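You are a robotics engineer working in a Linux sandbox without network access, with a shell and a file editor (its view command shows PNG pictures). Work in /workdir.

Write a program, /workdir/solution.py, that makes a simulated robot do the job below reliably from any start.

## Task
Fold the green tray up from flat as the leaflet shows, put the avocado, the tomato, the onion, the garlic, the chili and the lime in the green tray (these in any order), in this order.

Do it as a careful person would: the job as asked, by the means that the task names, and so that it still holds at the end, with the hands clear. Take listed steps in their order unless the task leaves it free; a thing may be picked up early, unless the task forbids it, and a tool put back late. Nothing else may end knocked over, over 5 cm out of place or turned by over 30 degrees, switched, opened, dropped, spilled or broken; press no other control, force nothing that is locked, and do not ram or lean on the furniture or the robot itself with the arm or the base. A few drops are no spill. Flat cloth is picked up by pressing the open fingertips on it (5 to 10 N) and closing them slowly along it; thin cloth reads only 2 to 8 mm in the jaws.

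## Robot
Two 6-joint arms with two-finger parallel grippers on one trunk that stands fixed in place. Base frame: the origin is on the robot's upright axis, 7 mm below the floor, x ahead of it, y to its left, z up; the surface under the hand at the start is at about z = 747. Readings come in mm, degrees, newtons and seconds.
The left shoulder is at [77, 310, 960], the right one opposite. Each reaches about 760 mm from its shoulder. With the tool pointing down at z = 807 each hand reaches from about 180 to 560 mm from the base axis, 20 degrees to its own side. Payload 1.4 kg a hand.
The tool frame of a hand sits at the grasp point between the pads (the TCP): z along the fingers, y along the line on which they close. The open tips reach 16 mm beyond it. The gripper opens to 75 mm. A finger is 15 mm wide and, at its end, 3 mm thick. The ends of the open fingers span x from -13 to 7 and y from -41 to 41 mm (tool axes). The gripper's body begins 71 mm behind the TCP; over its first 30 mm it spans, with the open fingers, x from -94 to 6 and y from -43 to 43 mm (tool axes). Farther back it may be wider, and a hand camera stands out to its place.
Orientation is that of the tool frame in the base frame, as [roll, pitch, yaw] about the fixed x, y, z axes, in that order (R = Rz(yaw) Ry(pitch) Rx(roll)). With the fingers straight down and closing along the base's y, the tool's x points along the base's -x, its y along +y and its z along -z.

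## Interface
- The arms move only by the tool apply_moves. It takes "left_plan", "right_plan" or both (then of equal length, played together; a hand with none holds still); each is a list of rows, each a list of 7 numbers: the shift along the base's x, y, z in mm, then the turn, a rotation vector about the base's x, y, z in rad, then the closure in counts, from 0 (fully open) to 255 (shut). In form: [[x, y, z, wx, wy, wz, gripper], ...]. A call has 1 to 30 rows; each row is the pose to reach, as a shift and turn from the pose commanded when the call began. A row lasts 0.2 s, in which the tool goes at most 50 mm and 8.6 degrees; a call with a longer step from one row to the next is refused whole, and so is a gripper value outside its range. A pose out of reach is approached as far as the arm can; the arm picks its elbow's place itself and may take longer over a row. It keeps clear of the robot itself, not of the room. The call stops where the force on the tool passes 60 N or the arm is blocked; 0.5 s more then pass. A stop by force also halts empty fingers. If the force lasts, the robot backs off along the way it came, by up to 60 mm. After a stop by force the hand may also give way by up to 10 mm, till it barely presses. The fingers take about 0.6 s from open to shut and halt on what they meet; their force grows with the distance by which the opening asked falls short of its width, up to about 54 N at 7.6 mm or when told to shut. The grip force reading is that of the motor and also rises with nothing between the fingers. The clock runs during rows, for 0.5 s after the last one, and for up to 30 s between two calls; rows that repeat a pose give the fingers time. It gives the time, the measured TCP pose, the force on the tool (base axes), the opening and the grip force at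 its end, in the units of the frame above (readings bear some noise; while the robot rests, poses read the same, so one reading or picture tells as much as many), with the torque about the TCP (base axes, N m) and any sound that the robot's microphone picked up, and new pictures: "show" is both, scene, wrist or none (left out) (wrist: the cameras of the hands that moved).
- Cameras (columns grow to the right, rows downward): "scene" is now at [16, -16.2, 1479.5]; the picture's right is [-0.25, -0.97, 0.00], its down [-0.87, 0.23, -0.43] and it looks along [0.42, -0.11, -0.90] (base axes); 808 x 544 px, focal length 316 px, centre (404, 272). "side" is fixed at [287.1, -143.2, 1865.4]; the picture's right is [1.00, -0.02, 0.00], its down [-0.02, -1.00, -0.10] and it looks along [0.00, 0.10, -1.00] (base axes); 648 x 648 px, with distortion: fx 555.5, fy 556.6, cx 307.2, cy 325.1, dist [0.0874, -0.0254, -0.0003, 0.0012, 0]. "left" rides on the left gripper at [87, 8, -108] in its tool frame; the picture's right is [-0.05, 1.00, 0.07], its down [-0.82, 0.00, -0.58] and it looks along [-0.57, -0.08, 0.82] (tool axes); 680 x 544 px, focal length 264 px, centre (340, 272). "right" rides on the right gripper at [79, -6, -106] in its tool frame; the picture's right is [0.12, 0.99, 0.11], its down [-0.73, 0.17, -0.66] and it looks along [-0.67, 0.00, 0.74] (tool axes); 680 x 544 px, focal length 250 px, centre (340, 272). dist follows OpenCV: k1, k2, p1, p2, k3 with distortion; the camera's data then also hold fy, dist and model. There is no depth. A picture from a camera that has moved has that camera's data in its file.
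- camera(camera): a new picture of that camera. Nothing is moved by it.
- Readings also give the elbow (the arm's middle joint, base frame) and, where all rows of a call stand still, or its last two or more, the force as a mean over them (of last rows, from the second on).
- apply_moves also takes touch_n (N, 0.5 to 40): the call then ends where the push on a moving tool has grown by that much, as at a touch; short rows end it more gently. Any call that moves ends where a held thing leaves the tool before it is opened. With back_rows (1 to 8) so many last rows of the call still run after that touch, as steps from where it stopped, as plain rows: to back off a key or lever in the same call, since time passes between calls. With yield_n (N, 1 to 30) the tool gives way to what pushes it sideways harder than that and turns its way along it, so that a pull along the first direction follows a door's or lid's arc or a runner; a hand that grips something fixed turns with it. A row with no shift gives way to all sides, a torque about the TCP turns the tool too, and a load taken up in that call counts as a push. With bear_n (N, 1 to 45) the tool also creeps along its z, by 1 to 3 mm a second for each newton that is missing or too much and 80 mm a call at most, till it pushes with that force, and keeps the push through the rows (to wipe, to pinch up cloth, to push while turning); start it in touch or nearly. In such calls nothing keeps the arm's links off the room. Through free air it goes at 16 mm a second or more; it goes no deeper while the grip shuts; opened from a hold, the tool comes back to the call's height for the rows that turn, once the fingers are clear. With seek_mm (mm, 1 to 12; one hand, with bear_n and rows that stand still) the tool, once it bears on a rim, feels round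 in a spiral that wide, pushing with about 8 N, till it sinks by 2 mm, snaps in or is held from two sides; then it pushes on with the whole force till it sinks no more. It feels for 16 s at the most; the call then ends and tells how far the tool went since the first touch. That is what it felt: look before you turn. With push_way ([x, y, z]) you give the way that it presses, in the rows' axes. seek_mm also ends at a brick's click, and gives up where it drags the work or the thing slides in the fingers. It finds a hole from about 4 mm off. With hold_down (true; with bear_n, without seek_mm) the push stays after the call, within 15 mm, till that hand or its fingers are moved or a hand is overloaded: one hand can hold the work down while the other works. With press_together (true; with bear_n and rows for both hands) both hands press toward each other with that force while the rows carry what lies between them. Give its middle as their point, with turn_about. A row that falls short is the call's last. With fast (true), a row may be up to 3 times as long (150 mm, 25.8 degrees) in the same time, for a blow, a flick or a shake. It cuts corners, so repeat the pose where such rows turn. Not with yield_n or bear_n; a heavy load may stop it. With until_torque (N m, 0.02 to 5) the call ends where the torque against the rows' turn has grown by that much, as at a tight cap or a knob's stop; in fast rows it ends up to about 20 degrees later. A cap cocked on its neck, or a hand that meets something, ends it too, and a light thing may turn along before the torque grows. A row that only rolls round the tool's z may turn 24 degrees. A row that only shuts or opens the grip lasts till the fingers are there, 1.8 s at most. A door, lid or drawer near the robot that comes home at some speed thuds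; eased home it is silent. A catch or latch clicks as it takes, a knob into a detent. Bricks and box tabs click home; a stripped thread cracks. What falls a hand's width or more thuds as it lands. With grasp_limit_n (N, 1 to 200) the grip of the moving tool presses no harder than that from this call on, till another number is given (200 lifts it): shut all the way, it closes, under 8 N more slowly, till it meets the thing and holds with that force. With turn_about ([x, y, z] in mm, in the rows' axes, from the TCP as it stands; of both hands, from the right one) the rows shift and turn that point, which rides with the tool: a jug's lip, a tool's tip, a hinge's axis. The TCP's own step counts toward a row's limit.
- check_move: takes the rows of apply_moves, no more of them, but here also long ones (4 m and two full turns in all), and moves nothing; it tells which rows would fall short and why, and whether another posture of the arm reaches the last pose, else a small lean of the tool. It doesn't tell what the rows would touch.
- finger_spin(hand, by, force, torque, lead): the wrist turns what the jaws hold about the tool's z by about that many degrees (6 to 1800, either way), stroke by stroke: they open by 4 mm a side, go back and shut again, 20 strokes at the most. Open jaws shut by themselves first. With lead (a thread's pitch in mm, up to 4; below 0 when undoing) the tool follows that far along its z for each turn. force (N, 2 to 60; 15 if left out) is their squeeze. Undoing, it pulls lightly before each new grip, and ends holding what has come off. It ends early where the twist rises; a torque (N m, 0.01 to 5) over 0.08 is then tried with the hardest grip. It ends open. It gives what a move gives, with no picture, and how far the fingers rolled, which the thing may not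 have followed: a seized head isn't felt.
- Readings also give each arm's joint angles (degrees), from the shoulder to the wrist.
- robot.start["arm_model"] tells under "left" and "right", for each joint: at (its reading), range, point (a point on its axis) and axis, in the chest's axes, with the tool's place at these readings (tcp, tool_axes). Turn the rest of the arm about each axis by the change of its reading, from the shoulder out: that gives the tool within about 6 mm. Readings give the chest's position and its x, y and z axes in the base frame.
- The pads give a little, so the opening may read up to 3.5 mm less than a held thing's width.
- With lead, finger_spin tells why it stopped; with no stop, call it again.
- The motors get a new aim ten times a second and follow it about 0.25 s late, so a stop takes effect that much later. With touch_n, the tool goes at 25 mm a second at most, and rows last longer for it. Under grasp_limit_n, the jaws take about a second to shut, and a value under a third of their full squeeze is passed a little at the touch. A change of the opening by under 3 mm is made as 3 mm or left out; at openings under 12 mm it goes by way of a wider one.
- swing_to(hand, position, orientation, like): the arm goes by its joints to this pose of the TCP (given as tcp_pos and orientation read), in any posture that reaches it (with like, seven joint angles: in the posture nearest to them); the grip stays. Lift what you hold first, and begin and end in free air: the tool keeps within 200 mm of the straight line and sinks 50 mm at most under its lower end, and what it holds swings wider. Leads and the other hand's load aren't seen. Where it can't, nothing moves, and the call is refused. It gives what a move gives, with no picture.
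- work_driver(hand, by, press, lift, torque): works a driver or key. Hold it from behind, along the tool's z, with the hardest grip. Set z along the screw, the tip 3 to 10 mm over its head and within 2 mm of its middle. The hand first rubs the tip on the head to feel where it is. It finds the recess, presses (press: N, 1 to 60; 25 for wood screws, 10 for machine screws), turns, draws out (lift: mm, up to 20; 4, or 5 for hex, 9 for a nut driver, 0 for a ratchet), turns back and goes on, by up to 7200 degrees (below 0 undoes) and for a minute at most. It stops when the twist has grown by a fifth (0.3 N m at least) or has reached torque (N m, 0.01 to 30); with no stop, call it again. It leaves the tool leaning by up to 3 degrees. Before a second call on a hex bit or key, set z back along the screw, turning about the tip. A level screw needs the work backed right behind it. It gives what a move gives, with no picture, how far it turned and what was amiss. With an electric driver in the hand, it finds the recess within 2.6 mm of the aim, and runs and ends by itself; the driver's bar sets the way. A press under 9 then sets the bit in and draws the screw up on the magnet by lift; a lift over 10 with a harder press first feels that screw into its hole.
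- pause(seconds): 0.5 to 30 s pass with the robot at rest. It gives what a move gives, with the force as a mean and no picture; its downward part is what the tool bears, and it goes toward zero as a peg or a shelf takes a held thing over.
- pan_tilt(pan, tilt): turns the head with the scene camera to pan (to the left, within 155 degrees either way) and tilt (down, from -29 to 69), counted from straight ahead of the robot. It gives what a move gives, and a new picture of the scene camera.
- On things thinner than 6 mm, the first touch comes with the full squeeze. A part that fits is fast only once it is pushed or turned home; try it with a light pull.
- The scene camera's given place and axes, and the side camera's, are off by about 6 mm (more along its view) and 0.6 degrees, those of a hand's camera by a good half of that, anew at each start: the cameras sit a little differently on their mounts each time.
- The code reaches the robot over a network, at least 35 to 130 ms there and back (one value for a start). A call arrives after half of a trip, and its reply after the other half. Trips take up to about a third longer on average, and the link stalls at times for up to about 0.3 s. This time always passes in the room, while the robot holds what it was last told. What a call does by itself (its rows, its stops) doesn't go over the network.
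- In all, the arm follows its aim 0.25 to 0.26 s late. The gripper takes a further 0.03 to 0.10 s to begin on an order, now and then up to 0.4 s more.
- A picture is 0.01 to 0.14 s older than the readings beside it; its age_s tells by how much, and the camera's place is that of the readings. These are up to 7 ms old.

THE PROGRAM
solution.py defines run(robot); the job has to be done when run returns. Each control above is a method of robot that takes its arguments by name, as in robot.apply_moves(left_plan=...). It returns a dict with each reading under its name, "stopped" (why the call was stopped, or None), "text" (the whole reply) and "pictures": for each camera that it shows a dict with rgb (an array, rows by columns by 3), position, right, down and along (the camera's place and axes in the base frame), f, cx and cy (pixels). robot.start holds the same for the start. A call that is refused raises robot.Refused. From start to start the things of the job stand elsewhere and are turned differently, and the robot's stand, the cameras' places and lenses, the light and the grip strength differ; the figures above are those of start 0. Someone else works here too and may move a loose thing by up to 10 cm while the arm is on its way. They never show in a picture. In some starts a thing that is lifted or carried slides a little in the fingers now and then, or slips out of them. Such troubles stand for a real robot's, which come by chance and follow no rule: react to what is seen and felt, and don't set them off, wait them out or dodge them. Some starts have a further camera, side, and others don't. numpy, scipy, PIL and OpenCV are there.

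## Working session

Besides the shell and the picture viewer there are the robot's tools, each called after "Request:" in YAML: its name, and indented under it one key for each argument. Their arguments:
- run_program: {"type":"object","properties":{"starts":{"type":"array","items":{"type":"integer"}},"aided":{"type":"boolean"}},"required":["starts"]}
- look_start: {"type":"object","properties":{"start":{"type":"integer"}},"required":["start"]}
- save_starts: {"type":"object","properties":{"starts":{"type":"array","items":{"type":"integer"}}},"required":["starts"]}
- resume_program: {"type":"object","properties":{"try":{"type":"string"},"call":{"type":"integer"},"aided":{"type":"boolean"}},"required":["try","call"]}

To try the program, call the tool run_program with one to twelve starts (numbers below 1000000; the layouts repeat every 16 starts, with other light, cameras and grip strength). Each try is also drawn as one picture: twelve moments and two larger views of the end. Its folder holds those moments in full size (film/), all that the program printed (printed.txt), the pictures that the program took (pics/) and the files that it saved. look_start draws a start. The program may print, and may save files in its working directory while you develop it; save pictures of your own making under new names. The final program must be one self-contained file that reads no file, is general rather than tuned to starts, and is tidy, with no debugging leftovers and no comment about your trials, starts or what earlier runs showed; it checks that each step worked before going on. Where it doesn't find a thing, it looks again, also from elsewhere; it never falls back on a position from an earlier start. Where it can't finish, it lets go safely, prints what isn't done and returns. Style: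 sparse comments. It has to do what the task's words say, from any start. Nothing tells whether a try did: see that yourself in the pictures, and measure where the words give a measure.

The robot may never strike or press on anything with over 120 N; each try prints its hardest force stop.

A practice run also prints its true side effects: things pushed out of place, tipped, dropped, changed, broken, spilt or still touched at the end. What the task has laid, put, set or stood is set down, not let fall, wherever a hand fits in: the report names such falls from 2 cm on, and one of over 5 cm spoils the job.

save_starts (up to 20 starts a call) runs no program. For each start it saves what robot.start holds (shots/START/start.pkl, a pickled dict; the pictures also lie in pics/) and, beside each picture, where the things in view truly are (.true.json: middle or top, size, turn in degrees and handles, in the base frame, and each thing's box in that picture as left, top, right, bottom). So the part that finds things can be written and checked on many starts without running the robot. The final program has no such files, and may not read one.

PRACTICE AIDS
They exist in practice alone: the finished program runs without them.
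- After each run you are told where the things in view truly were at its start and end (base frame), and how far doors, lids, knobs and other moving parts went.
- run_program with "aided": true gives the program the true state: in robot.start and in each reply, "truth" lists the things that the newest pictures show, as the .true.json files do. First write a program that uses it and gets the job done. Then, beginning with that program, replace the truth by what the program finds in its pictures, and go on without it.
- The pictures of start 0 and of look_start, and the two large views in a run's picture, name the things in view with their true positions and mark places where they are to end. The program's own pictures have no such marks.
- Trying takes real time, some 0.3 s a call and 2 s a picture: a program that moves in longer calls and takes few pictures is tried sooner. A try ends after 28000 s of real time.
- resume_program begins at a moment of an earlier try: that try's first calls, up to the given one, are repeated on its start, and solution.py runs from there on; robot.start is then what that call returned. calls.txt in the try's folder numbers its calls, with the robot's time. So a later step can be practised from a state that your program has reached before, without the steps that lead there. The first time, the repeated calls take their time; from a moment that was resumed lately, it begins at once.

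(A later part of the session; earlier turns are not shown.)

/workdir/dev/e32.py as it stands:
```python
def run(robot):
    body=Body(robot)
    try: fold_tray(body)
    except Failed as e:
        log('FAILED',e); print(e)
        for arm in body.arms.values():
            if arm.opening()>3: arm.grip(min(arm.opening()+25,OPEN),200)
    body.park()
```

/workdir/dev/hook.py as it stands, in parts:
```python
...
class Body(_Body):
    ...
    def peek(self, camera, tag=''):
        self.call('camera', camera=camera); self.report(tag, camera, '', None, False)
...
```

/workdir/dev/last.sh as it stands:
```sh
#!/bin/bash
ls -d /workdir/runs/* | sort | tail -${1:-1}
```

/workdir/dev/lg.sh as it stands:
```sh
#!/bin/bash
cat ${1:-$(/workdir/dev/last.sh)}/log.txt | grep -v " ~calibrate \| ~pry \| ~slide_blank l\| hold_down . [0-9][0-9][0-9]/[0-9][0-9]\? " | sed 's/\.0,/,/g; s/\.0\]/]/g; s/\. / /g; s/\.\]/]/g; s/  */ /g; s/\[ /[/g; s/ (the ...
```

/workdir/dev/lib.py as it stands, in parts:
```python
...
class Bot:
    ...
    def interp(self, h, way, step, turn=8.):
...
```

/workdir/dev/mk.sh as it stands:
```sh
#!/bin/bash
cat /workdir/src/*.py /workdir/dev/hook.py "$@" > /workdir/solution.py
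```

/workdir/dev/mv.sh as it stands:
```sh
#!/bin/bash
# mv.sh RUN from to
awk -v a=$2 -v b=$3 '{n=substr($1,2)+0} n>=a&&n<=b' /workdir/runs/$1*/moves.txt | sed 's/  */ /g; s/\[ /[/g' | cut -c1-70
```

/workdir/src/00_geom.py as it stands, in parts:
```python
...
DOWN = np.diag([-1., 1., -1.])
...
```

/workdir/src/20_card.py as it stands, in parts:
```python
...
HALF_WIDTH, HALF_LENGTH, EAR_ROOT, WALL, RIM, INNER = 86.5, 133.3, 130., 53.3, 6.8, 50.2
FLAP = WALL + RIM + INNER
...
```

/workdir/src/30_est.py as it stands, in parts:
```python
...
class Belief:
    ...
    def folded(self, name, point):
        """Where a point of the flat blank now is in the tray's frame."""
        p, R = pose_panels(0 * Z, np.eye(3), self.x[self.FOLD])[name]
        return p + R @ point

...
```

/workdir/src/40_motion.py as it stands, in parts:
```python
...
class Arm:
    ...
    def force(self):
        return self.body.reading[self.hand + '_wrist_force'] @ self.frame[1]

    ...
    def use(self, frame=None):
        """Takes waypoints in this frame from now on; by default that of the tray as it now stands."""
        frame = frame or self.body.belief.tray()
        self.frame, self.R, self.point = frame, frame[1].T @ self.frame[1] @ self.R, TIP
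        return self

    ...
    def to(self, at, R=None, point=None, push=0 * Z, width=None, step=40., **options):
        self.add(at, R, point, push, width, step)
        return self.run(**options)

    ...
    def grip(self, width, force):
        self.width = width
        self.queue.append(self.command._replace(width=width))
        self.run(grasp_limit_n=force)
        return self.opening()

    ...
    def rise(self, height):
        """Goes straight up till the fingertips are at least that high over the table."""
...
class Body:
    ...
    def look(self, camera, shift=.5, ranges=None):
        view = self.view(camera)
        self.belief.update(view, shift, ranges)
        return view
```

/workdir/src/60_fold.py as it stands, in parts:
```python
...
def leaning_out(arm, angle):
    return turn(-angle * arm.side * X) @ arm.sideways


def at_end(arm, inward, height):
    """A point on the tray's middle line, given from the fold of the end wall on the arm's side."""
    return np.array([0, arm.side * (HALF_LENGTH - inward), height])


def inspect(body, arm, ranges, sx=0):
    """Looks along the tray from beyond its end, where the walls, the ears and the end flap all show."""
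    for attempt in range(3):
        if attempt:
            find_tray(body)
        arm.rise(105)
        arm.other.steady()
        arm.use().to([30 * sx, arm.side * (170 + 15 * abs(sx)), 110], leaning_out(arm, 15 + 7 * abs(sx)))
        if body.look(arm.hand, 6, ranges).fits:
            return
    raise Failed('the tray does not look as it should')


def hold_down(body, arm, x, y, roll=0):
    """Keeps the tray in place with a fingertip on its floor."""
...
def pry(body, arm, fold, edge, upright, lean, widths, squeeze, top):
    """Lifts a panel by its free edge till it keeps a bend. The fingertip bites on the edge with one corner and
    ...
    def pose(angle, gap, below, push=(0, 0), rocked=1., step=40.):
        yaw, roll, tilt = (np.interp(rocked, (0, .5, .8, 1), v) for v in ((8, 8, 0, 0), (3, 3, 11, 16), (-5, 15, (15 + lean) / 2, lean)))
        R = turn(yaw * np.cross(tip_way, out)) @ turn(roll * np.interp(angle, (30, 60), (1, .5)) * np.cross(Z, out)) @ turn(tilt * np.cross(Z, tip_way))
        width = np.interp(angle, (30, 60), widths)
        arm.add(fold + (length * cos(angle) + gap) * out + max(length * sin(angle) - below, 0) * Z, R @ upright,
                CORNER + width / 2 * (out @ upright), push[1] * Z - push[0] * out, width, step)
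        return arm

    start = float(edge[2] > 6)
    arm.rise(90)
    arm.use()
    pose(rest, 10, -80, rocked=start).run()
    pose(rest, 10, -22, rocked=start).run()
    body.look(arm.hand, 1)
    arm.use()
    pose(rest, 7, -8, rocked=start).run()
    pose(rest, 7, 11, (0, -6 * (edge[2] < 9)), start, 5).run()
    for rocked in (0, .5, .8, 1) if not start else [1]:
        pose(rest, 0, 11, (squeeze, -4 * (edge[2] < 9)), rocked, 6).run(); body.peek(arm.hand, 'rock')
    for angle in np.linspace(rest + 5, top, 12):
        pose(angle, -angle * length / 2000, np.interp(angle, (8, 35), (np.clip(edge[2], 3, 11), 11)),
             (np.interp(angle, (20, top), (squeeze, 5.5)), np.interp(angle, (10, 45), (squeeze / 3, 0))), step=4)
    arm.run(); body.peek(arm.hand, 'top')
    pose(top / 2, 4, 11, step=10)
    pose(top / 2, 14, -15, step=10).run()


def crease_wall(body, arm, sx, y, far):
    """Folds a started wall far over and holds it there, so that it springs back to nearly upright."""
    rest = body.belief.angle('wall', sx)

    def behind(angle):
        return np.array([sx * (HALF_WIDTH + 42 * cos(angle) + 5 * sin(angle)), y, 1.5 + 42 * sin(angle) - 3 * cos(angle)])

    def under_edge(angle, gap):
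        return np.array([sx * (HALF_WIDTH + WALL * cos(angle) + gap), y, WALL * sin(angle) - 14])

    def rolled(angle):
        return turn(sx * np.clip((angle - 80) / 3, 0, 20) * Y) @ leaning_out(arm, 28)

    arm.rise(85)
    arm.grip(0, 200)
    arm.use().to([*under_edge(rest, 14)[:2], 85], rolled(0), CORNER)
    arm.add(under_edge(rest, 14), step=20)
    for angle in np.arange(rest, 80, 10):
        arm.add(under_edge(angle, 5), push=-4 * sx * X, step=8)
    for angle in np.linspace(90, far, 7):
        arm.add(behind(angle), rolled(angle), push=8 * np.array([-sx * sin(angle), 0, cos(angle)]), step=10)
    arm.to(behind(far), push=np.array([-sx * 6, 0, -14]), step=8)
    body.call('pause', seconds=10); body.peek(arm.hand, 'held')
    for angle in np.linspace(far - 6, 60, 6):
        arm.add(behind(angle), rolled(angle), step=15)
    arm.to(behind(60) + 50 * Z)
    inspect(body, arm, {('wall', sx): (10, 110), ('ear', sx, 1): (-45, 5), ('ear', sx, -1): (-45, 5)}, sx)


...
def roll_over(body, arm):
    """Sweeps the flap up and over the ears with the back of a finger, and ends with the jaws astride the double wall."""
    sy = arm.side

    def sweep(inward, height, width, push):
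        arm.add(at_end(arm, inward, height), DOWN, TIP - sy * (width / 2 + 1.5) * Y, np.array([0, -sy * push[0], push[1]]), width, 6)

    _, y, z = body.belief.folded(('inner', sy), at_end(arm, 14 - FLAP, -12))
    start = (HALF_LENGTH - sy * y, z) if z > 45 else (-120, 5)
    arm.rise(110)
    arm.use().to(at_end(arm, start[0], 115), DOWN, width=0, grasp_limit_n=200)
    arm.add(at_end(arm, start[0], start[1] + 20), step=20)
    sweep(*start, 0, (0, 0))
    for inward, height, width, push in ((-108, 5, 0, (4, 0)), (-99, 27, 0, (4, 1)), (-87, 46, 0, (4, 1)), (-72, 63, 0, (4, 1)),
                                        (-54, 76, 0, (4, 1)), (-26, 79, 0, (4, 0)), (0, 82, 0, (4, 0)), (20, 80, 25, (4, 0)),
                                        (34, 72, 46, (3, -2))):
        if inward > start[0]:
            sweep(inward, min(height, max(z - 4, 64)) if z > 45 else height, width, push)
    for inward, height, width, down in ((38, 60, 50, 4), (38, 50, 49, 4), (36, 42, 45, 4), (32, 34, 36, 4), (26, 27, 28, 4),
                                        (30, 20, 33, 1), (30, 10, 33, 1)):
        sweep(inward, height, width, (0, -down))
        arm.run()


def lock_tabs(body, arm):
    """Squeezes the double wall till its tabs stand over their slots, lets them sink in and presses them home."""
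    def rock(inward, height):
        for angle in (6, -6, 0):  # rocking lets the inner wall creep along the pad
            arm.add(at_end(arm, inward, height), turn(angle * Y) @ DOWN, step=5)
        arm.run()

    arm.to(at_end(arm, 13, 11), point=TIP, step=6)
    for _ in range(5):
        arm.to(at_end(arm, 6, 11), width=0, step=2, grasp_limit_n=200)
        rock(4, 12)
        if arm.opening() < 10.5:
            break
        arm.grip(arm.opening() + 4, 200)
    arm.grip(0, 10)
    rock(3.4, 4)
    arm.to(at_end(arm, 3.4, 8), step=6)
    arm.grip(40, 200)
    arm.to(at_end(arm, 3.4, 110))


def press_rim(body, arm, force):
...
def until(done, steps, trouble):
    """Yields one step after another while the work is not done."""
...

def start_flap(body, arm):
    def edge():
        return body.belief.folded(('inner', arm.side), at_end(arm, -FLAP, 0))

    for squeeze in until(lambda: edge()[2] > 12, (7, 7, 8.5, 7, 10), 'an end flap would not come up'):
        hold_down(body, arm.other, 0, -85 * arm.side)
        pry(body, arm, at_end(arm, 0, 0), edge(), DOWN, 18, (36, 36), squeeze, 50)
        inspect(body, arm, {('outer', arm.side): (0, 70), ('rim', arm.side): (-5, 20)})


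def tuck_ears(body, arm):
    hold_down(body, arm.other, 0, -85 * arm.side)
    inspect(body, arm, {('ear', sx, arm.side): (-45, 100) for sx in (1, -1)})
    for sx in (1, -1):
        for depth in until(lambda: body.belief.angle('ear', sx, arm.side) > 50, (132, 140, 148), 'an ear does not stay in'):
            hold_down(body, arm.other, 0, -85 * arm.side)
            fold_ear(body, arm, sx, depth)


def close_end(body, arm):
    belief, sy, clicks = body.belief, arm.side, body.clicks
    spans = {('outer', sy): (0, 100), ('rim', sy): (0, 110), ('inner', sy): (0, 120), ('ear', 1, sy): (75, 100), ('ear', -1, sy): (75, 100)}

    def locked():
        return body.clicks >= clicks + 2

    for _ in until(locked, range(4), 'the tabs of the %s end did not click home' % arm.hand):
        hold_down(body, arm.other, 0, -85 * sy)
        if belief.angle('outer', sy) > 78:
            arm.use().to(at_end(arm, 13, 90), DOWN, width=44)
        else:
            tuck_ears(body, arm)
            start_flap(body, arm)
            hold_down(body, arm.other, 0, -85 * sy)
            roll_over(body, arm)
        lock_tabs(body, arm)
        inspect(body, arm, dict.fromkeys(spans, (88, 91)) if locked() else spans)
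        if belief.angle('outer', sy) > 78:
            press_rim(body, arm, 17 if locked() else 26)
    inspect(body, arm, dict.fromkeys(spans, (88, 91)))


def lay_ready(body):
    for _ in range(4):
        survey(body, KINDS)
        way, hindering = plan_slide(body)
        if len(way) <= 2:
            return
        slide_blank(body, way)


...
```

```bash
cd /workdir && cat $(dev/last.sh)/log.txt | sed 's/  */ /g; s/\[ /[/g; s/\. / /g' | cut -c1-520
```

```text
resumed /workdir/runs/073_start11/state2.pk 227
7 (0, 8, 3, -5) (0, 0, 16, 18) | e-0.0 t0.4 [10 5] | e-0.0 t1.5 [6 4] | e0.2 t1.5 [6 6] | e0.4 t2.4 [6 7] | e8.9 t10.5 [5 -2] | e14.4 t16.1 [6 -1] | e22.8 t24.9 [6 -1]
9 (0, 8, 3, -5) (0, 0, 16, 18) | e0.0 t0.1 [10 3] | e4.4 t2.4 [9 6] | e3.1 t1.2 [6 -1] | e3.7 t2.1 [7 4] | e11.5 t9.0 [9 -1] | e20.5 t19.0 [8 0] | e28.0 t26.4 [8 0]
7 (0, 8, 3, -5) (0, 0, 16, 28) | e-0.0 t0.5 [8 7] | e-0.0 t1.8 [6 3] | e0.2 t2.7 [5 8] | e0.4 t2.6 [5 5] | e7.8 t10.0 [6 -2] | e15.5 t18.1 [6 -1] | e23.9 t26.1 [5 -2]
7 (0, 14, 3, -5) (0, 0, 16, 18) | e-0.1 t0.7 [7 5] | e-0.0 t1.7 [7 7] | e-0.0 t2.4 [5 9] | e0.4 t1.8 [6 6] | e7.1 t9.0 [6 -1] | e15.2 t17.4 [5 -1] | e23.8 t25.8 [7 -1]
```

```bash
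cd /workdir && cat dev/ov.py; python3 dev/ov.py 073_start7 239 277
```

```text
# ov.py RUN n1 n2 ... : redo these looks and draw them
exec(open('/workdir/dev/base.py').read())
def redo(run,n):
    cam,r,shift,ranges,(x,cov,cg)=pickle.load(open(f'{run}/look{n:03d}.pk','rb')); p=r['pictures'][cam]; p['rgb']=cv2.imdecode(p['rgb'],1)
    B=Belief(); B.x,B.cov,B.card=x,cov,cg; v=View(cam,r); t=time.time(); g=B.update(v,shift,ranges)
    print(n,v.match.hits,v.match.misses,B.x[:4],B.x[B.FOLD],'sd',np.sqrt(np.diag(B.cov))[B.FOLD].round(),'%.1fs'%(time.time()-t)); return B,v
if __name__=='__main__':
    run=sorted(glob.glob('/workdir/runs/'+sys.argv[1]+('' if '_' in sys.argv[1] else '*')))[0]
    ims=[overlay(*redo(run,int(n))) for n in sys.argv[2:]]; c=min(len(ims),3 if len(ims)!=4 else 2); grid(ims,c,min(680,1440//c))
239 122 94 [396.7 -52.7 742.8  -4.8] [86.9 70.8 69.2 35.   7.5  0.1 84.9 69.8 69.4 -0.6  0.1  0.1] sd [ 2.  2.  3. 70. 25.  1.  2.  2.  4.  0.  1.  1.] 1.5s
277 110 93 [397.3 -53.5 742.7  -4.5] [78.9 87.5 68.9 50.  55.  60.  78.7 87.5 68.7 -0.7  0.1  0.2] sd [  2.  25.   2. 100. 110. 120.   2.  25.   2.   0.   1.   1.] 1.4s
```

View /workdir/view/a.png

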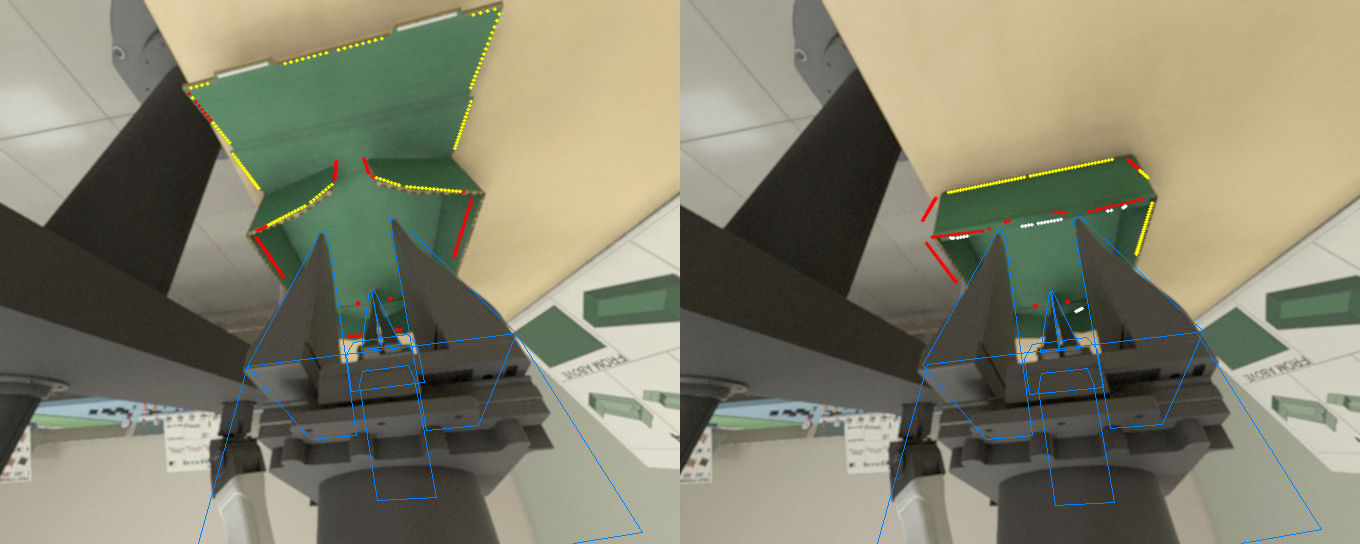

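```bash
cd /workdir && python3 - <<'E'
s=open('src/60_fold.py').read()
def rep(a,b):
    global s
    assert a in s,a
    s=s.replace(a,b)
rep("leaning_out(arm, 15 + 7 * abs(sx)))","leaning_out(arm, 15 + 7 * abs(sx)), width=0, grasp_limit_n=200)")
rep("110], leaning_out","110 + 25 * attempt], leaning_out")
a=s.index("    start = float(edge[2] > 6)"); b=s.index("    pose(top / 2, 4, 11")
s=s[:a]+'''    rocking, onto_table, drive = (0, .5, .8, 1) if edge[2] < 6 else [1], -4 * (edge[2] < 9), squeeze * WALL / length
    arm.rise(90)
    arm.use()
    pose(rest, 10, -80).run()
    pose(rest, 10, -22).run()
    body.look(arm.hand, 1)
    arm.use()
    pose(rest, 7, -8, rocked=rocking[0]).run()
    pose(rest, 7, 11, (0, onto_table), rocking[0], 5).run()
    for rocked in rocking:
        pose(rest, 0, 11, (squeeze if onto_table else drive, onto_table), rocked, 6).run()
    for angle in np.linspace(rest + 5, top, 12):
        pose(angle, -angle * length / 2000, np.interp(angle, (8, 35), (np.clip(edge[2], 3, 11), 11)),
             drive * np.array([np.interp(angle, (20, top), (1, .7)), np.interp(angle, (10, 45), (.3, 0))]), step=4)
    arm.run(); body.peek(arm.hand, 'top')
'''+s[b:]
a=s.index("def start_flap"); b=s.index("def tuck_ears")
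s=s[:a]+'''def start_flap(body, arm):
    for squeeze in until(lambda: body.belief.angle('outer', arm.side) > 6.5, (12, 12, 14, 11, 15), 'an end flap would not come up'):
        hold_down(body, arm.other, 0, -85 * arm.side)
        edge = body.belief.folded(('inner', arm.side), at_end(arm, -FLAP, 0))
        pry(body, arm, at_end(arm, 0, 0), edge, DOWN, 18, (36, 36), squeeze, 50)
        inspect(body, arm, {('outer', arm.side): (0, 70), ('rim', arm.side): (-5, 20)})


'''+s[b:]
rep('''(20, 80, 25, (4, 0)),
                                        (34, 72, 46, (3, -2))''','''(20, 80, 30, (4, 0)),
                                        (34, 72, 58, (3, -2))''')
rep("((38, 60, 50, 4), (38, 50, 49, 4), (36, 42, 45, 4),","((38, 60, 64, 4), (38, 50, 63, 4), (36, 42, 52, 4),")
rep('''        sweep(inward, height, width, (0, -down))
        arm.run()
''','''        sweep(inward, height, width, (0, -down))
        arm.run()
        if arm.force()[2] > 20:
            return False
    return True
''')
rep('''    arm.grip(0, 10)
    rock(3.4, 4)
    arm.to(at_end(arm, 3.4, 8), step=6)
    arm.grip(40, 200)
    arm.to(at_end(arm, 3.4, 110))
''','''    closed = 6 < arm.grip(0, 10) < 12
    if closed:
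        rock(3.4, 4)
    arm.to(at_end(arm, 3.4, 8), step=6)
    arm.grip(40, 200)
    return closed
''')
a=s.index("    for _ in until(locked, range(4)"); b=s.index("def lay_ready")
s=s[:a]+'''    for _ in until(locked, range(4), 'the tabs of the %s end did not click home' % arm.hand):
        if belief.angle('outer', sy) < 20:
            tuck_ears(body, arm)
            start_flap(body, arm)
        hold_down(body, arm.other, 0, -85 * sy)
        if belief.angle('outer', sy) > 78:
            arm.use().to(at_end(arm, 13, 90), DOWN, width=44)
        if (belief.angle('outer', sy) > 78 or roll_over(body, arm)) and lock_tabs(body, arm):
            inspect(body, arm, dict.fromkeys(spans, (88, 91)))
            press_rim(body, arm, 17 if locked() else 26)
        inspect(body, arm, {} if locked() else spans)


'''+s[b:]
rep("; body.peek(arm.hand, 'held')","")
open('src/60_fold.py','w').write(s)
E
dev/mk.sh dev/e32.py; timeout 500 python3 dev/dry.py 7 2>&1 | tail -5
cat > dev/sum.sh <<'E'
#!/bin/bash
for r in $(/workdir/dev/last.sh $1); do echo "== $(basename $r)"; /workdir/dev/lg.sh $r 150 | sed 's/ T\[[-0-9 ]*\]//; s/ w[0-9][0-9] / /; s/ tip\[[-0-9 ]*\]//; s/raise_wall/rw/; s/crease_wall/cw/; s/fold_ear/fe/; s/start_flap/sf/; s/close_end/ce/; s/heard: //; s/\([0-9][0-9]*\)(\1)/\1/g' | grep -v "${2:-survey\|plan\|slide_blank\| tuck_ears }" | tr '\n' ';' ; echo; done
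E
chmod +x dev/sum.sh
```

```text
the tabs of the left end did not click home
dry ok
```

Request:
run_program:
  starts: [1,2,5,10]
  aided: true

```text
start 1: the program ran to its end; ended at 590 s after 327 calls; force stops 0; side effects: none; picture: runs/075_start1/film.png
truly, at the start (base frame, mm): green tray middle [446.0, 11.0, 746.0], turned -64.0 degrees; avocado middle [643.0, 235.0, 771.0], turned -98.0 degrees; green tray inside top [450.0, 13.0, 747.0], turned -64.0 degrees; tomato middle [520.0, -429.0, 763.0], turned -92.0 degrees; onion middle [410.0, -456.0, 769.0], turned 20.0 degrees; garlic middle [759.0, -372.0, 766.0], turned -17.0 degrees; chili middle [523.0, 235.0, 755.0], turned -115.0 degrees; lime middle [500.0, 404.0, 765.0], turned -1.0 degrees; green tray left inner wall middle [350.0, 208.0, 746.0], turned to 0.0 degrees (shut 90.0, open 0.0); green tray left wall top middle [363.0, 182.0, 746.0], turned to 0.0 degrees (shut 90.0, open 0.0); green tray left back ear middle [473.0, 212.0, 746.0], turned to 0.0 degrees (shut 90.0, open 0.0); green tray left outer wall middle [376.0, 155.0, 746.0], turned to 0.0 degrees (shut 90.0, open 0.0); green tray left front ear middle [272.0, 114.0, 746.0], turned to 0.0 degrees (shut 90.0, open 0.0); green tray right front ear middle [420.0, -190.0, 746.0], turned to 0.0 degrees (shut 90.0, open 0.0)
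truly, at the end (base frame, mm): green tray middle [383.0, -71.0, 746.0], turned -89.0 degrees; avocado middle [643.0, 235.0, 771.0], turned -98.0 degrees; green tray inside top [387.0, -71.0, 747.0], turned -89.0 degrees; tomato middle [520.0, -429.0, 763.0], turned -92.0 degrees; onion middle [410.0, -456.0, 769.0], turned 20.0 degrees; garlic middle [759.0, -372.0, 766.0], turned -17.0 degrees; chili middle [523.0, 235.0, 755.0], turned -115.0 degrees; lime middle [500.0, 404.0, 765.0], turned -1.0 degrees; green tray right inner wall middle [386.0, -287.0, 761.0], turned to -0.6 degrees (shut 90.0, open 0.0); green tray right wall top middle [386.0, -261.0, 747.0], turned to 26.9 degrees (shut 90.0, open 0.0); green tray right front ear middle [332.0, -221.0, 772.0], turned to 61.3 degrees (shut 90.0, open 0.0); green tray right outer wall middle [386.0, -231.0, 746.0], turned to 0.2 degrees (shut 90.0, open 0.0); green tray right back ear middle [436.0, -213.0, 772.0], turned to 71.6 degrees (shut 90.0, open 0.0); green tray front wall middle [296.0, -73.0, 772.0], turned to 87.5 degrees (shut 90.0, open 0.0)
truly, parts that move: green tray left inner wall turns from 90 (shut) to 0 (open) degrees: 0 at the start, 0 to 110.5 on the way, 87.1 at the end; green tray left wall top turns from 90 (shut) to 0 (open) degrees: 0 at the start, -0.1 to 98.3 on the way, 92.1 at the end; green tray left back ear turns from 90 (shut) to 0 (open) degrees: 0 at the start, -23 to 102.3 on the way, 89.7 at the end; green tray left outer wall turns from 90 (shut) to 0 (open) degrees: 0 at the start, 0 to 91.5 on the way, 89.5 at the end; green tray left front ear turns from 90 (shut) to 0 (open) degrees: 0 at the start, -19.5 to 102.1 on the way, 89.7 at the end; green tray right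 front ear turns from 90 (shut) to 0 (open) degrees: 0 at the start, -19.5 to 84.1 on the way, 61.3 at the end; green tray right inner wall turns from 90 (shut) to 0 (open) degrees: 0 at the start, -1.3 to 4.7 on the way, -0.6 at the end; green tray right wall top turns from 90 (shut) to 0 (open) degrees: 0 at the start, 0 to 26.9 on the way, 26.9 at the end
an end flap would not come up

start 2: the program ran to its end; ended at 438 s after 239 calls; force stops 0; side effects: none; picture: runs/075_start2/film.png
truly, at the start (base frame, mm): green tray middle [333.0, 113.0, 732.0], turned -84.0 degrees; avocado middle [451.0, 402.0, 758.0], turned -3.0 degrees; green tray inside top [337.0, 114.0, 733.0], turned -84.0 degrees; tomato middle [592.0, -202.0, 750.0], turned -70.0 degrees; onion middle [442.0, -235.0, 758.0], turned 167.0 degrees; garlic middle [426.0, -323.0, 752.0], turned -28.0 degrees; chili middle [333.0, 551.0, 741.0], turned 34.0 degrees; lime middle [361.0, 417.0, 753.0], turned -49.0 degrees; green tray left outer wall middle [316.0, 273.0, 732.0], turned to 0.0 degrees (shut 90.0, open 0.0); green tray left wall top middle [313.0, 302.0, 732.0], turned to 0.0 degrees (shut 90.0, open 0.0); green tray left inner wall middle [310.0, 331.0, 732.0], turned to 0.0 degrees (shut 90.0, open 0.0); green tray left back ear middle [427.0, 293.0, 732.0], turned to 0.0 degrees (shut 90.0, open 0.0); green tray left front ear middle [204.0, 270.0, 732.0], turned to 0.0 degrees (shut 90.0, open 0.0); green tray back wall middle [446.0, 125.0, 732.0], turned to 0.0 degrees (shut 90.0, open 0.0); green tray front wall middle [221.0, 101.0, 732.0], turned to 0.0 degrees (shut 90.0, open 0.0); green tray right outer wall middle [350.0, -46.0, 732.0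], turned to 0.0 degrees (shut 90.0, open 0.0)
truly, at the end (base frame, mm): green tray middle [409.0, 74.0, 732.0], turned -90.0 degrees; avocado middle [451.0, 402.0, 758.0], turned -3.0 degrees; green tray inside top [413.0, 74.0, 733.0], turned -90.0 degrees; tomato middle [592.0, -202.0, 750.0], turned -70.0 degrees; onion middle [442.0, -235.0, 758.0], turned 167.0 degrees; garlic middle [426.0, -323.0, 752.0], turned -28.0 degrees; chili middle [333.0, 551.0, 741.0], turned 34.0 degrees; lime middle [361.0, 417.0, 753.0], turned -49.0 degrees; green tray left front ear middle [319.0, 244.0, 757.0], turned to -0.6 degrees (shut 90.0, open 0.0); green tray left inner wall middle [410.0, 294.0, 732.0], turned to 0.0 degrees (shut 90.0, open 0.0); green tray left wall top middle [410.0, 264.0, 732.0], turned to 0.0 degrees (shut 90.0, open 0.0); green tray left outer wall middle [409.0, 234.0, 732.0], turned to 0.0 degrees (shut 90.0, open 0.0); green tray left back ear middle [521.0, 243.0, 732.0], turned to 0.2 degrees (shut 90.0, open 0.0); green tray right inner wall middle [408.0, -145.0, 732.0], turned to 0.0 degrees (shut 90.0, open 0.0); green tray right front ear middle [317.0, -94.0, 757.0], turned to -0.7 degrees (shut 90.0, open 0.0); green tray right wall top middle [408.0, -116.0, 732.0], turned to -0.0 degrees (shut 90.0, open 0.0)
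truly, parts that move: green tray left outer wall turns from 90 (shut) to 0 (open) degrees: 0 at the start, 0 to 0.2 on the way, 0 at the end; green tray left wall top turns from 90 (shut) to 0 (open) degrees: 0 at the start, 0 to 0.1 on the way, 0 at the end; green tray left inner wall turns from 90 (shut) to 0 (open) degrees: 0 at the start, 0 to 0 on the way, 0 at the end; green tray left back ear turns from 90 (shut) to 0 (open) degrees: 0 at the start, 0 to 0.7 on the way, 0.2 at the end; green tray left front ear turns from 90 (shut) to 0 (open) degrees: 0 at the start, -11.8 to 0.1 on the way, -0.6 at the end; green tray back wall turns from 90 (shut) to 0 (open) degrees: 0 at the start, 0 to 0 on the way, 0 at the end; green tray front wall turns from 90 (shut) to 0 (open) degrees: 0 at the start, 0 to 140.3 on the way, 81.5 at the end; green tray right outer wall turns from 90 (shut) to 0 (open) degrees: 0 at the start, 0 to 0.2 on the way, 0.2 at the end
a long wall would not come up

start 5: the program ran to its end; ended at 481 s after 259 calls; force stops 0; side effects: none; picture: runs/075_start5/film.png
truly, at the start (base frame, mm): green tray middle [444.0, 46.0, 738.0], turned 75.0 degrees; avocado middle [274.0, 443.0, 765.0], turned 54.0 degrees; green tray inside top [440.0, 47.0, 740.0], turned 75.0 degrees; tomato middle [691.0, -188.0, 757.0], turned -44.0 degrees; onion middle [778.0, -310.0, 765.0], turned 145.0 degrees; garlic middle [543.0, -276.0, 759.0], turned -124.0 degrees; chili middle [344.0, 343.0, 748.0], turned -121.0 degrees; lime middle [560.0, 506.0, 758.0], turned 15.0 degrees; green tray right back ear middle [379.0, 237.0, 738.0], turned to 0.0 degrees (shut 90.0, open 0.0); green tray back wall middle [334.0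, 74.0, 738.0], turned to 0.0 degrees (shut 90.0, open 0.0); green tray right outer wall middle [484.0, 200.0, 738.0], turned to 0.0 degrees (shut 90.0, open 0.0); green tray right wall top middle [492.0, 229.0, 738.0], turned to 0.0 degrees (shut 90.0, open 0.0); green tray right inner wall middle [499.0, 258.0, 738.0], turned to 0.0 degrees (shut 90.0, open 0.0); green tray right front ear middle [595.0, 181.0, 738.0], turned to 0.0 degrees (shut 90.0, open 0.0); green tray left inner wall middle [389.0, -167.0, 738.0], turned to 0.0 degrees (shut 90.0, open 0.0); green tray front wall middle [553.0, 17.0, 738.0], turned to 0.0 degrees (shut 90.0, open 0.0)
truly, at the end (base frame, mm): green tray middle [425.0, 55.0, 738.0], turned 86.0 degrees; avocado middle [274.0, 443.0, 765.0], turned 54.0 degrees; green tray inside top [421.0, 55.0, 740.0], turned 86.0 degrees; tomato middle [691.0, -188.0, 757.0], turned -44.0 degrees; onion middle [778.0, -310.0, 765.0], turned 145.0 degrees; garlic middle [543.0, -276.0, 759.0], turned -124.0 degrees; chili middle [344.0, 343.0, 748.0], turned -121.0 degrees; lime middle [560.0, 506.0, 758.0], turned 15.0 degrees; green tray right back ear middle [347.0, 230.0, 763.0], turned to -0.5 degrees (shut 90.0, open 0.0); green tray right inner wall middle [442.0, 273.0, 739.0], turned to -0.0 degrees (shut 90.0, open 0.0); green tray right wall top middle [440.0, 244.0, 739.0], turned to 0.0 degrees (shut 90.0, open 0.0); green tray right outer wall middle [438.0, 214.0, 739.0], turned to 0.1 degrees (shut 90.0, open 0.0); green tray left inner wall middle [408.0, -164.0, 739.0], turned to 0.0 degrees (shut 90.0, open 0.0); green tray right front ear middle [550.0, 215.0, 739.0], turned to 0.0 degrees (shut 90.0, open 0.0); green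 tray left back ear middle [320.0, -107.0, 763.0], turned to -0.9 degrees (shut 90.0, open 0.0); green tray left wall top middle [410.0, -135.0, 739.0], turned to -0.0 degrees (shut 90.0, open 0.0)
truly, parts that move: green tray right back ear turns from 90 (shut) to 0 (open) degrees: 0 at the start, -10.7 to 0.1 on the way, -0.5 at the end; green tray back wall turns from 90 (shut) to 0 (open) degrees: 0 at the start, 0 to 139.8 on the way, 79 at the end; green tray right outer wall turns from 90 (shut) to 0 (open) degrees: 0 at the start, 0 to 0.2 on the way, 0.1 at the end; green tray right wall top turns from 90 (shut) to 0 (open) degrees: 0 at the start, 0 to 0.1 on the way, 0 at the end; green tray right inner wall turns from 90 (shut) to 0 (open) degrees: 0 at the start, 0 to 0 on the way, -0 at the end; green tray right front ear turns from 90 (shut) to 0 (open) degrees: 0 at the start, 0 to 0.1 on the way, 0 at the end; green tray left inner wall turns from 90 (shut) to 0 (open) degrees: 0 at the start, 0 to 0 on the way, 0 at the end; green tray front wall turns from 90 (shut) to 0 (open) degrees: 0 at the start, 0 to 0.1 on the way, 0 at the end
a long wall would not come up

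start 10: the program ran to its end; ended at 161 s after 97 calls; force stops 0; side effects: none; picture: runs/075_start10/film.png
truly, at the start (base frame, mm): green tray middle [402.0, 30.0, 750.0], turned 86.0 degrees; avocado middle [606.0, 376.0, 776.0], turned -167.0 degrees; green tray inside top [398.0, 30.0, 751.0], turned 86.0 degrees; tomato middle [584.0, -265.0, 771.0], turned -143.0 degrees; onion middle [479.0, -236.0, 776.0], turned -64.0 degrees; garlic middle [785.0, -288.0, 770.0], turned -114.0 degrees; chili middle [340.0, 423.0, 759.0], turned 67.0 degrees; lime middle [604.0, 471.0, 769.0], turned 18.0 degrees; green tray left inner wall middle [387.0, -189.0, 750.0], turned to 0.0 degrees (shut 90.0, open 0.0); green tray left wall top middle [389.0, -160.0, 750.0], turned to 0.0 degrees (shut 90.0, open 0.0); green tray left back ear middle [279.0, -132.0, 750.0], turned to 0.0 degrees (shut 90.0, open 0.0); green tray left outer wall middle [391.0, -130.0, 750.0], turned to 0.0 degrees (shut 90.0, open 0.0); green tray right back ear middle [302.0, 206.0, 750.0], turned to 0.0 degrees (shut 90.0, open 0.0); green tray right inner wall middle [417.0, 248.0, 750.0], turned to 0.0 degrees (shut 90.0, open 0.0); green tray right wall top middle [415.0, 219.0, 750.0], turned to 0.0 degrees (shut 90.0, open 0.0); green tray left front ear middle [502.0, -147.0, 750.0], turned to 0.0 degrees (shut 90.0, open 0.0)
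truly, at the end (base frame, mm): green tray middle [463.0, 58.0, 750.0], turned 48.0 degrees; avocado middle [606.0, 376.0, 776.0], turned -167.0 degrees; green tray inside top [460.0, 61.0, 751.0], turned 48.0 degrees; tomato middle [584.0, -265.0, 771.0], turned -143.0 degrees; onion middle [479.0, -236.0, 776.0], turned -64.0 degrees; garlic middle [785.0, -288.0, 770.0], turned -114.0 degrees; chili middle [340.0, 423.0, 759.0], turned 67.0 degrees; lime middle [604.0, 471.0, 769.0], turned 18.0 degrees; green tray right back ear middle [495.0, 257.0, 762.0], turned to -0.1 degrees (shut 90.0, open 0.0); green tray back wall middle [381.0, 132.0, 762.0], turned to 27.9 degrees (shut 90.0, open 0.0); green tray left front ear middle [432.0, -142.0, 750.0], turned to 0.1 degrees (shut 90.0, open 0.0); green tray left inner wall middle [316.0, -105.0, 750.0], turned to 0.0 degrees (shut 90.0, open 0.0)
truly, parts that move: green tray left inner wall turns from 90 (shut) to 0 (open) degrees: 0 at the start, 0 to 0 on the way, 0 at the end; green tray left wall top turns from 90 (shut) to 0 (open) degrees: 0 at the start, 0 to 0 on the way, -0 at the end; green tray left back ear turns from 90 (shut) to 0 (open) degrees: 0 at the start, 0 to 0 on the way, -0 at the end; green tray left outer wall turns from 90 (shut) to 0 (open) degrees: 0 at the start, 0 to 0.1 on the way, 0.1 at the end; green tray right back ear turns from 90 (shut) to 0 (open) degrees: 0 at the start, -0.1 to 0 on the way, -0.1 at the end; green tray right inner wall turns from 90 (shut) to 0 (open) degrees: 0 at the start, 0 to 0.1 on the way, 0.1 at the end; green tray right wall top turns from 90 (shut) to 0 (open) degrees: 0 at the start, -0.1 to 0 on the way, -0.1 at the end; green tray left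 front ear turns from 90 (shut) to 0 (open) degrees: 0 at the start, 0 to 0.1 on the way, 0.1 at the end
a place is out of reach for the left arm
```

```bash
cd /workdir; dev/sum.sh 4
```

```text
== 075_start1
#97 top r F(104) F[-9 -2 -2];#101 rw r 357/7 F54;#109 cw r 366/9 F86 lf-20 rf-8(-8);#130 top r B(99) F[7 0 2];#134 rw r 390/4 B48;#142 cw r 370/8 B86 lb-13 rb-10(-9);#161 fe r 323/17 rb71(72);#167 fe r 287/15 rf61;#184 fe l 302/1 lb71(72);#190 fe l 251/3 lf68;#201 top l Lo(22) Lt(40) Li(14) F[4 1 1];#205 sf l 266/2 Lo5 Lt22(18) Li0(1);#213 top l Lo(30) Lt(36) Li(9) F[-1 3 0];#217 sf l 269/2 B83 Lo9 Lt22(18) Li0(1) F82; #224 stopped in row 2 (left hand): the held thing left the tool;#238 ce l 139/57 lb90 Lo91(90) Lt90(77) Li90(102) lf90; #242 click, click;#248 ce l 138/58 B86 Lt90(92) Li90(87);#270 top r F[2 0 -1];#274 sf r 277/12 Ro-1 Rt19;#282 top r F[1 0 -1];#286 sf r 276/12 Ro-1 Rt22;#294 top r F[-1 0 0];#298 sf r 278/11 Ro-1 Rt25;#306 top r F[-2 -1 -1];#310 sf r 279/9 Ro-0 Rt25;#318 top r F[1 1 -2];#322 sf r 276/13 Ro0 Rt26;FAILED an end flap would not come up;
== 075_start10
#83 top l F(28) F[-2 1 1];#90 rw l 13/348 F42(28);FAILED a place is out of reach for the left arm;
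== 075_start2
#69 top l F[-1 0 0];#76 rw l 49/282 F42;#85 rw l 388/7 F-2(0) w0 F[-3 1 0];#103 top l F(101) F[-10 2 0];#107 rw l 309/28 F54;#115 cw l 307/26 F86 lf-0(-1) rf-20;#136 top l F[4 -1 0];#142 rw l 365/7 B0 w0 F[5 1 0];#153 top l F[3 -1 0];#159 rw l 348/12 B-0;#170 top l F[3 -1 0];#177 rw l 349/22 B-1;#188 top l F[5 0 -2];#195 rw l 347/11 B-1;#206 top l F[4 -1 -1];#214 rw l 344/22 B-1;#225 top l F(82) F[2 -1 -1];#233 rw l 360/24 B-1;FAILED a long wall would not come up;
== 075_start5
#83 top l F[-1 0 0];#92 rw l 30/306 F42(0);#101 rw l 416/12 F-1(0) w0 F[-4 1 0];#119 top l F(107) F[-9 1 0];#123 rw l 348/5 F55;#131 cw l 338/10 F84(83) lf-1(-1) rf-20;#152 top l F[4 0 0];#160 rw l 396/16 B0;#171 top l F[3 0 0];#179 rw l 414/16 B-0;#190 top l F[3 -1 0];#199 rw l 412/23 B0;#210 top l F[5 -1 0];#214 rw l 395/13 B0;#225 top l F(81) F[3 -1 0];#233 rw l 414/16 B0;#244 top l F(79) F[4 0 -1];#253 rw l 403/41 B-0;FAILED a long wall would not come up;
```

```bash
cd /workdir && dev/mv.sh 075_start10 68 89; echo; dev/mv.sh 075_start5 136 159;  dev/lg.sh runs/075_start5 | grep -o "^#[0-9]* [a-z_]*\|T\[[-0-9 ]*\]" | tr '\n' ' '
```

```text
#69 hold_down r [19 -91 104] w0.0 g42 [-4 -2 0]
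#70 hold_down r [19 -91 17] w0.0 g42 [1 0 1]
#71 hold_down r [18 -90 3] w0.0 g42 [1 -1 0]
#72 hold_down r [19 -90 5] w0.0 g42 [1 1 31]
#73 pry l [-152 -11 80] w53.6 g0 [-1 2 0]
#74 pry l [-152 -11 23] w53.6 g0 [0 -1 2]
#76 pry l [-148 -9 8] w53.6 g0 [-1 2 0]
#77 pry l [-144 -13 0] w53.6 g0 [0 -2 6]
#78 pry l [-142 -10 -1] w54.7 g5 [-17 -1 2]
#78 pry r [17 -90 0] w0.0 g42 [9 0 28]
#79 pry l [-131 -3 -1] w54.3 g5 [-8 -1 0]
#79 pry r [15 -98 0] w0.0 g43 [10 -1 28]
#80 pry l [-129 2 -1] w54.3 g4 [-8 0 1]
#80 pry r [5 -109 0] w0.0 g42 [10 -3 28]
#81 pry l [-130 6 -2] w54.3 g4 [-11 3 3]
#81 pry r [-15 -128 3] w0.0 g43 [7 -4 26]
#82 pry l [-36 -18 57] w30.0 g0 [-2 1 1]
#82 pry r [-28 -131 3] w0.0 g43 [4 -3 23]
#84 pry l [-138 -10 53] w41.0 g0 [0 0 -1]
#84 pry r [-16 -122 4] w0.0 g42 [-3 -3 27]
#85 rise l [277 53 858] w41.0 g0 [0 0 0]
#86 steady r [-1 -109 4] w0.0 g43 [1 -2 30]
#87 steady r [8 -98 5] w0.0 g42 [0 -1 31]
#88 steady r [19 -89 5] w0.0 g43 [2 1 31]
#89 inspect l [-28 185 109] w0.0 g31 [-3 0 0]

#136 inspect r [-1 -170 108] w0.0 g40 [2 1 0]
#138 hold_down r [-20 -24 105] w0.0 g40 [2 3 0]
#139 hold_down r [-19 -24 18] w0.0 g41 [1 0 1]
#140 hold_down r [-19 -24 3] w0.0 g41 [1 -1 0]
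#141 hold_down r [-19 -23 6] w0.0 g40 [-1 0 35]
#142 pry l [148 56 79] w53.8 g0 [-5 0 0]
#143 pry l [151 57 22] w53.8 g0 [-3 1 0]
#145 pry l [146 56 8] w53.8 g0 [-4 1 2]
#146 pry l [146 55 8] w53.8 g0 [-3 -1 13]
#147 pry l [113 62 7] w54.3 g3 [2 0 13]
#147 pry r [-19 -27 2] w0.0 g41 [-11 0 30]
#148 pry l [109 60 6] w54.3 g3 [3 0 14]
#148 pry r [-20 -27 2] w0.0 g41 [-12 1 28]
#149 pry l [108 60 7] w54.3 g2 [6 1 15]
#149 pry r [-20 -27 2] w0.0 g41 [-12 1 29]
#150 pry l [104 59 7] w54.2 g2 [3 3 15]
#150 pry r [-20 -28 2] w0.0 g41 [-11 0 29]
#151 pry l [29 59 44] w29.9 g0 [4 0 0]
#151 pry r [-4 -30 6] w0.0 g41 [-1 1 26]
#153 pry l [137 56 54] w41.0 g0 [-4 -1 1]
#153 pry r [-6 -31 4] w0.0 g41 [5 0 24]
#154 rise l [546 76 848] w41.0 g0 [-4 1 0]
#155 steady r [-6 -29 5] w0.0 g41 [4 2 25]
#156 steady r [-6 -29 5] w0.0 g41 [3 2 26]
#157 steady r [-9 -27 5] w0.0 g40 [4 4 24]
#158 steady r [-14 -27 4] w0.0 g40 [-1 -1 29]
#159 inspect l [29 186 110] w0.0 g32 [5 0 0]
#38 survey #46  T[406 44 746 -5] #52 survey #60  T[391 47 746 1] #66 survey #83 top #92 raise_wall T[392 46 746 1] #101 raise_wall T[411 56 746 -11] #119 top #123 raise_wall T[421 54 746 -15] #131 crease_wall T[420 54 746 -15] #152 top #160 raise_wall T[426 48 746 -14] #171 top #179 raise_wall T[426 50 746 -13] #190 top #199 raise_wall T[424 55 746 -12] #210 top #214 raise_wall T[427 51 746 -12] #225 top #233 raise_wall T[426 50 746 -11] #244 top #253 raise_wall T[420 56 746 -4] 
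```

```bash
cd /workdir && cat dev/e34.py; dev/lg.sh runs/075_start10 | head -8; dev/mv.sh 075_start5 72 83;  dev/mv.sh 075_start1 258 270
```

```text
AT=53
def run(robot):
    body=Body(robot); B=body.belief; out=[]
    for sx,yaw,hx,hroll,hlean,llean,(w,lroll),off in itertools.product((-1,1),(0,10),(5,25),(8,20),(25,35),(22,35),((70,6),(45,9)),(0,25)):
        lift=body.arms[sx]; hold=lift.other; fr=np.array([390,0,B.x[2]]),turn(yaw*Z); y=lift.side*(20 if sx<0 else 80)
        lift.use(fr); hold.use(fr); hold.point=CORNER; hold.width=0; RH=turn(-sx*hroll*Y)@leaning_out(hold,hlean); spot=np.array([-sx*hx,y+hold.side*off,3.])
        H=[hold.row(spot+130*Z,RH,0*Z),hold.row(spot,RH,-30*Z)]; L=[lift.command]*2
        for a,gap,up,sq in [(0,10,70,0),(0,7,0,0)]+[(a,0,0,15*min(1,1.2-a/110)) for a in (0,20,35,50,65,90)]:
            lift.width=np.interp(a,(25,55),(w,30)); lift.point=CORNER+lift.width/2*sx*lift.sideways[0,1]*Y
            L.append(lift.row(np.array([sx*(HALF_WIDTH+WALL*cos(a)+gap),y,WALL*sin(a)+up]),turn(lroll*sx*Y)@leaning_out(lift,llean),-sx*sq*X)); H.append(hold.row(spot,RH,sx*max(sq-3,0)*X-30*Z))
        o={arm.hand+'_plan':[[*(r.p-arm.command.p),*(turn_of(r.R@arm.command.R.T)*RAD),255*(1-r.width/OPEN)] for r in rows] for arm,rows in ((lift,L),(hold,H))}
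        t=robot.check_move(**o)['text']; out.append(((sx,yaw,hx,hroll,hlean,llean,w,off),t))
    pickle.dump(out,open('scan.pk','wb'))
#38 survey T [406 29 754 -4] off [4 -1 5] edge254 g[2 -5] a[6 0] t[-2 -2] o[-6 1] l[5 -1] c[1 -4]
 plan [406 29 -4] [390 49 3] []
#46 ~slide_blank r 252/2 T[385 49 754 3] tip[3 -219 102] w0 F[0 0 -1]
#52 survey T [385 50 754 3] off [3 -0 5] edge254 g[1 -6] a[6 -1] t[-3 -2] o[-6 1] l[5 -2] c[1 -4]
 plan [385 50 3] [393 70 1] []
#60 ~slide_blank r 260/8 T[394 69 754 1] tip[-1 -217 101] w0 F[0 0 -1]
#66 survey T [394 69 754 1] off [4 -1 5] edge254 g[0 -6] a[5 -1] t[-3 -3] o[-6 1] l[4 -2] c[0 -4]
 plan [394 69 1] [394 69 1] []
#72 hold_down r [17 -68 4] w0.0 g40 [0 -1 30]
#73 pry l [-149 14 77] w54.1 g0 [-1 1 1]
#74 pry l [-151 14 22] w54.1 g0 [0 0 2]
#76 pry l [-149 15 8] w54.1 g0 [0 2 1]
#77 pry l [-147 11 -1] w54.1 g0 [0 0 5]
#78 pry l [-139 17 0] w55.2 g6 [-13 0 5]
#78 pry r [17 -69 4] w0.0 g41 [10 -3 32]
#79 pry l [-137 17 -1] w55.2 g6 [-10 -2 0]
#79 pry r [17 -69 4] w0.0 g41 [9 -3 31]
#80 pry l [-129 17 0] w55.0 g4 [-7 -3 -3]
#80 pry r [17 -69 5] w0.0 g41 [10 -2 32]
#81 pry l [-129 17 1] w54.9 g4 [-8 -2 -1]
#81 pry r [17 -69 5] w0.0 g41 [10 -3 32]
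#82 pry l [-38 3 58] w30.2 g0 [-1 0 0]
#82 pry r [-30 -78 9] w0.0 g41 [1 2 24]
#258 inspect r [0 -172 111] w0.0 g28 [-1 1 0]
#260 pry r [1 -253 81] w36.1 g0 [-1 1 2]
#261 pry r [1 -254 23] w36.1 g0 [1 0 1]
#263 pry r [0 -250 10] w36.1 g0 [-3 0 0]
#264 pry r [4 -251 2] w35.9 g0 [2 -1 6]
#265 pry l [2 85 4] w0.0 g37 [0 8 30]
#265 pry r [4 -245 3] w37.0 g5 [1 -13 7]
#266 pry l [1 85 4] w0.0 g38 [0 9 30]
#266 pry r [6 -244 4] w36.8 g4 [2 -13 8]
#267 pry l [1 86 4] w0.0 g38 [0 10 30]
#267 pry r [6 -243 3] w36.8 g5 [2 -10 8]
#268 pry l [1 86 4] w0.0 g38 [-1 10 30]
#268 pry r [5 -242 3] w36.8 g4 [0 -10 6]
#269 pry l [-1 88 1] w0.0 g37 [0 2 26]
#269 pry r [0 -189 75] w36.1 g0 [2 0 -1]
```

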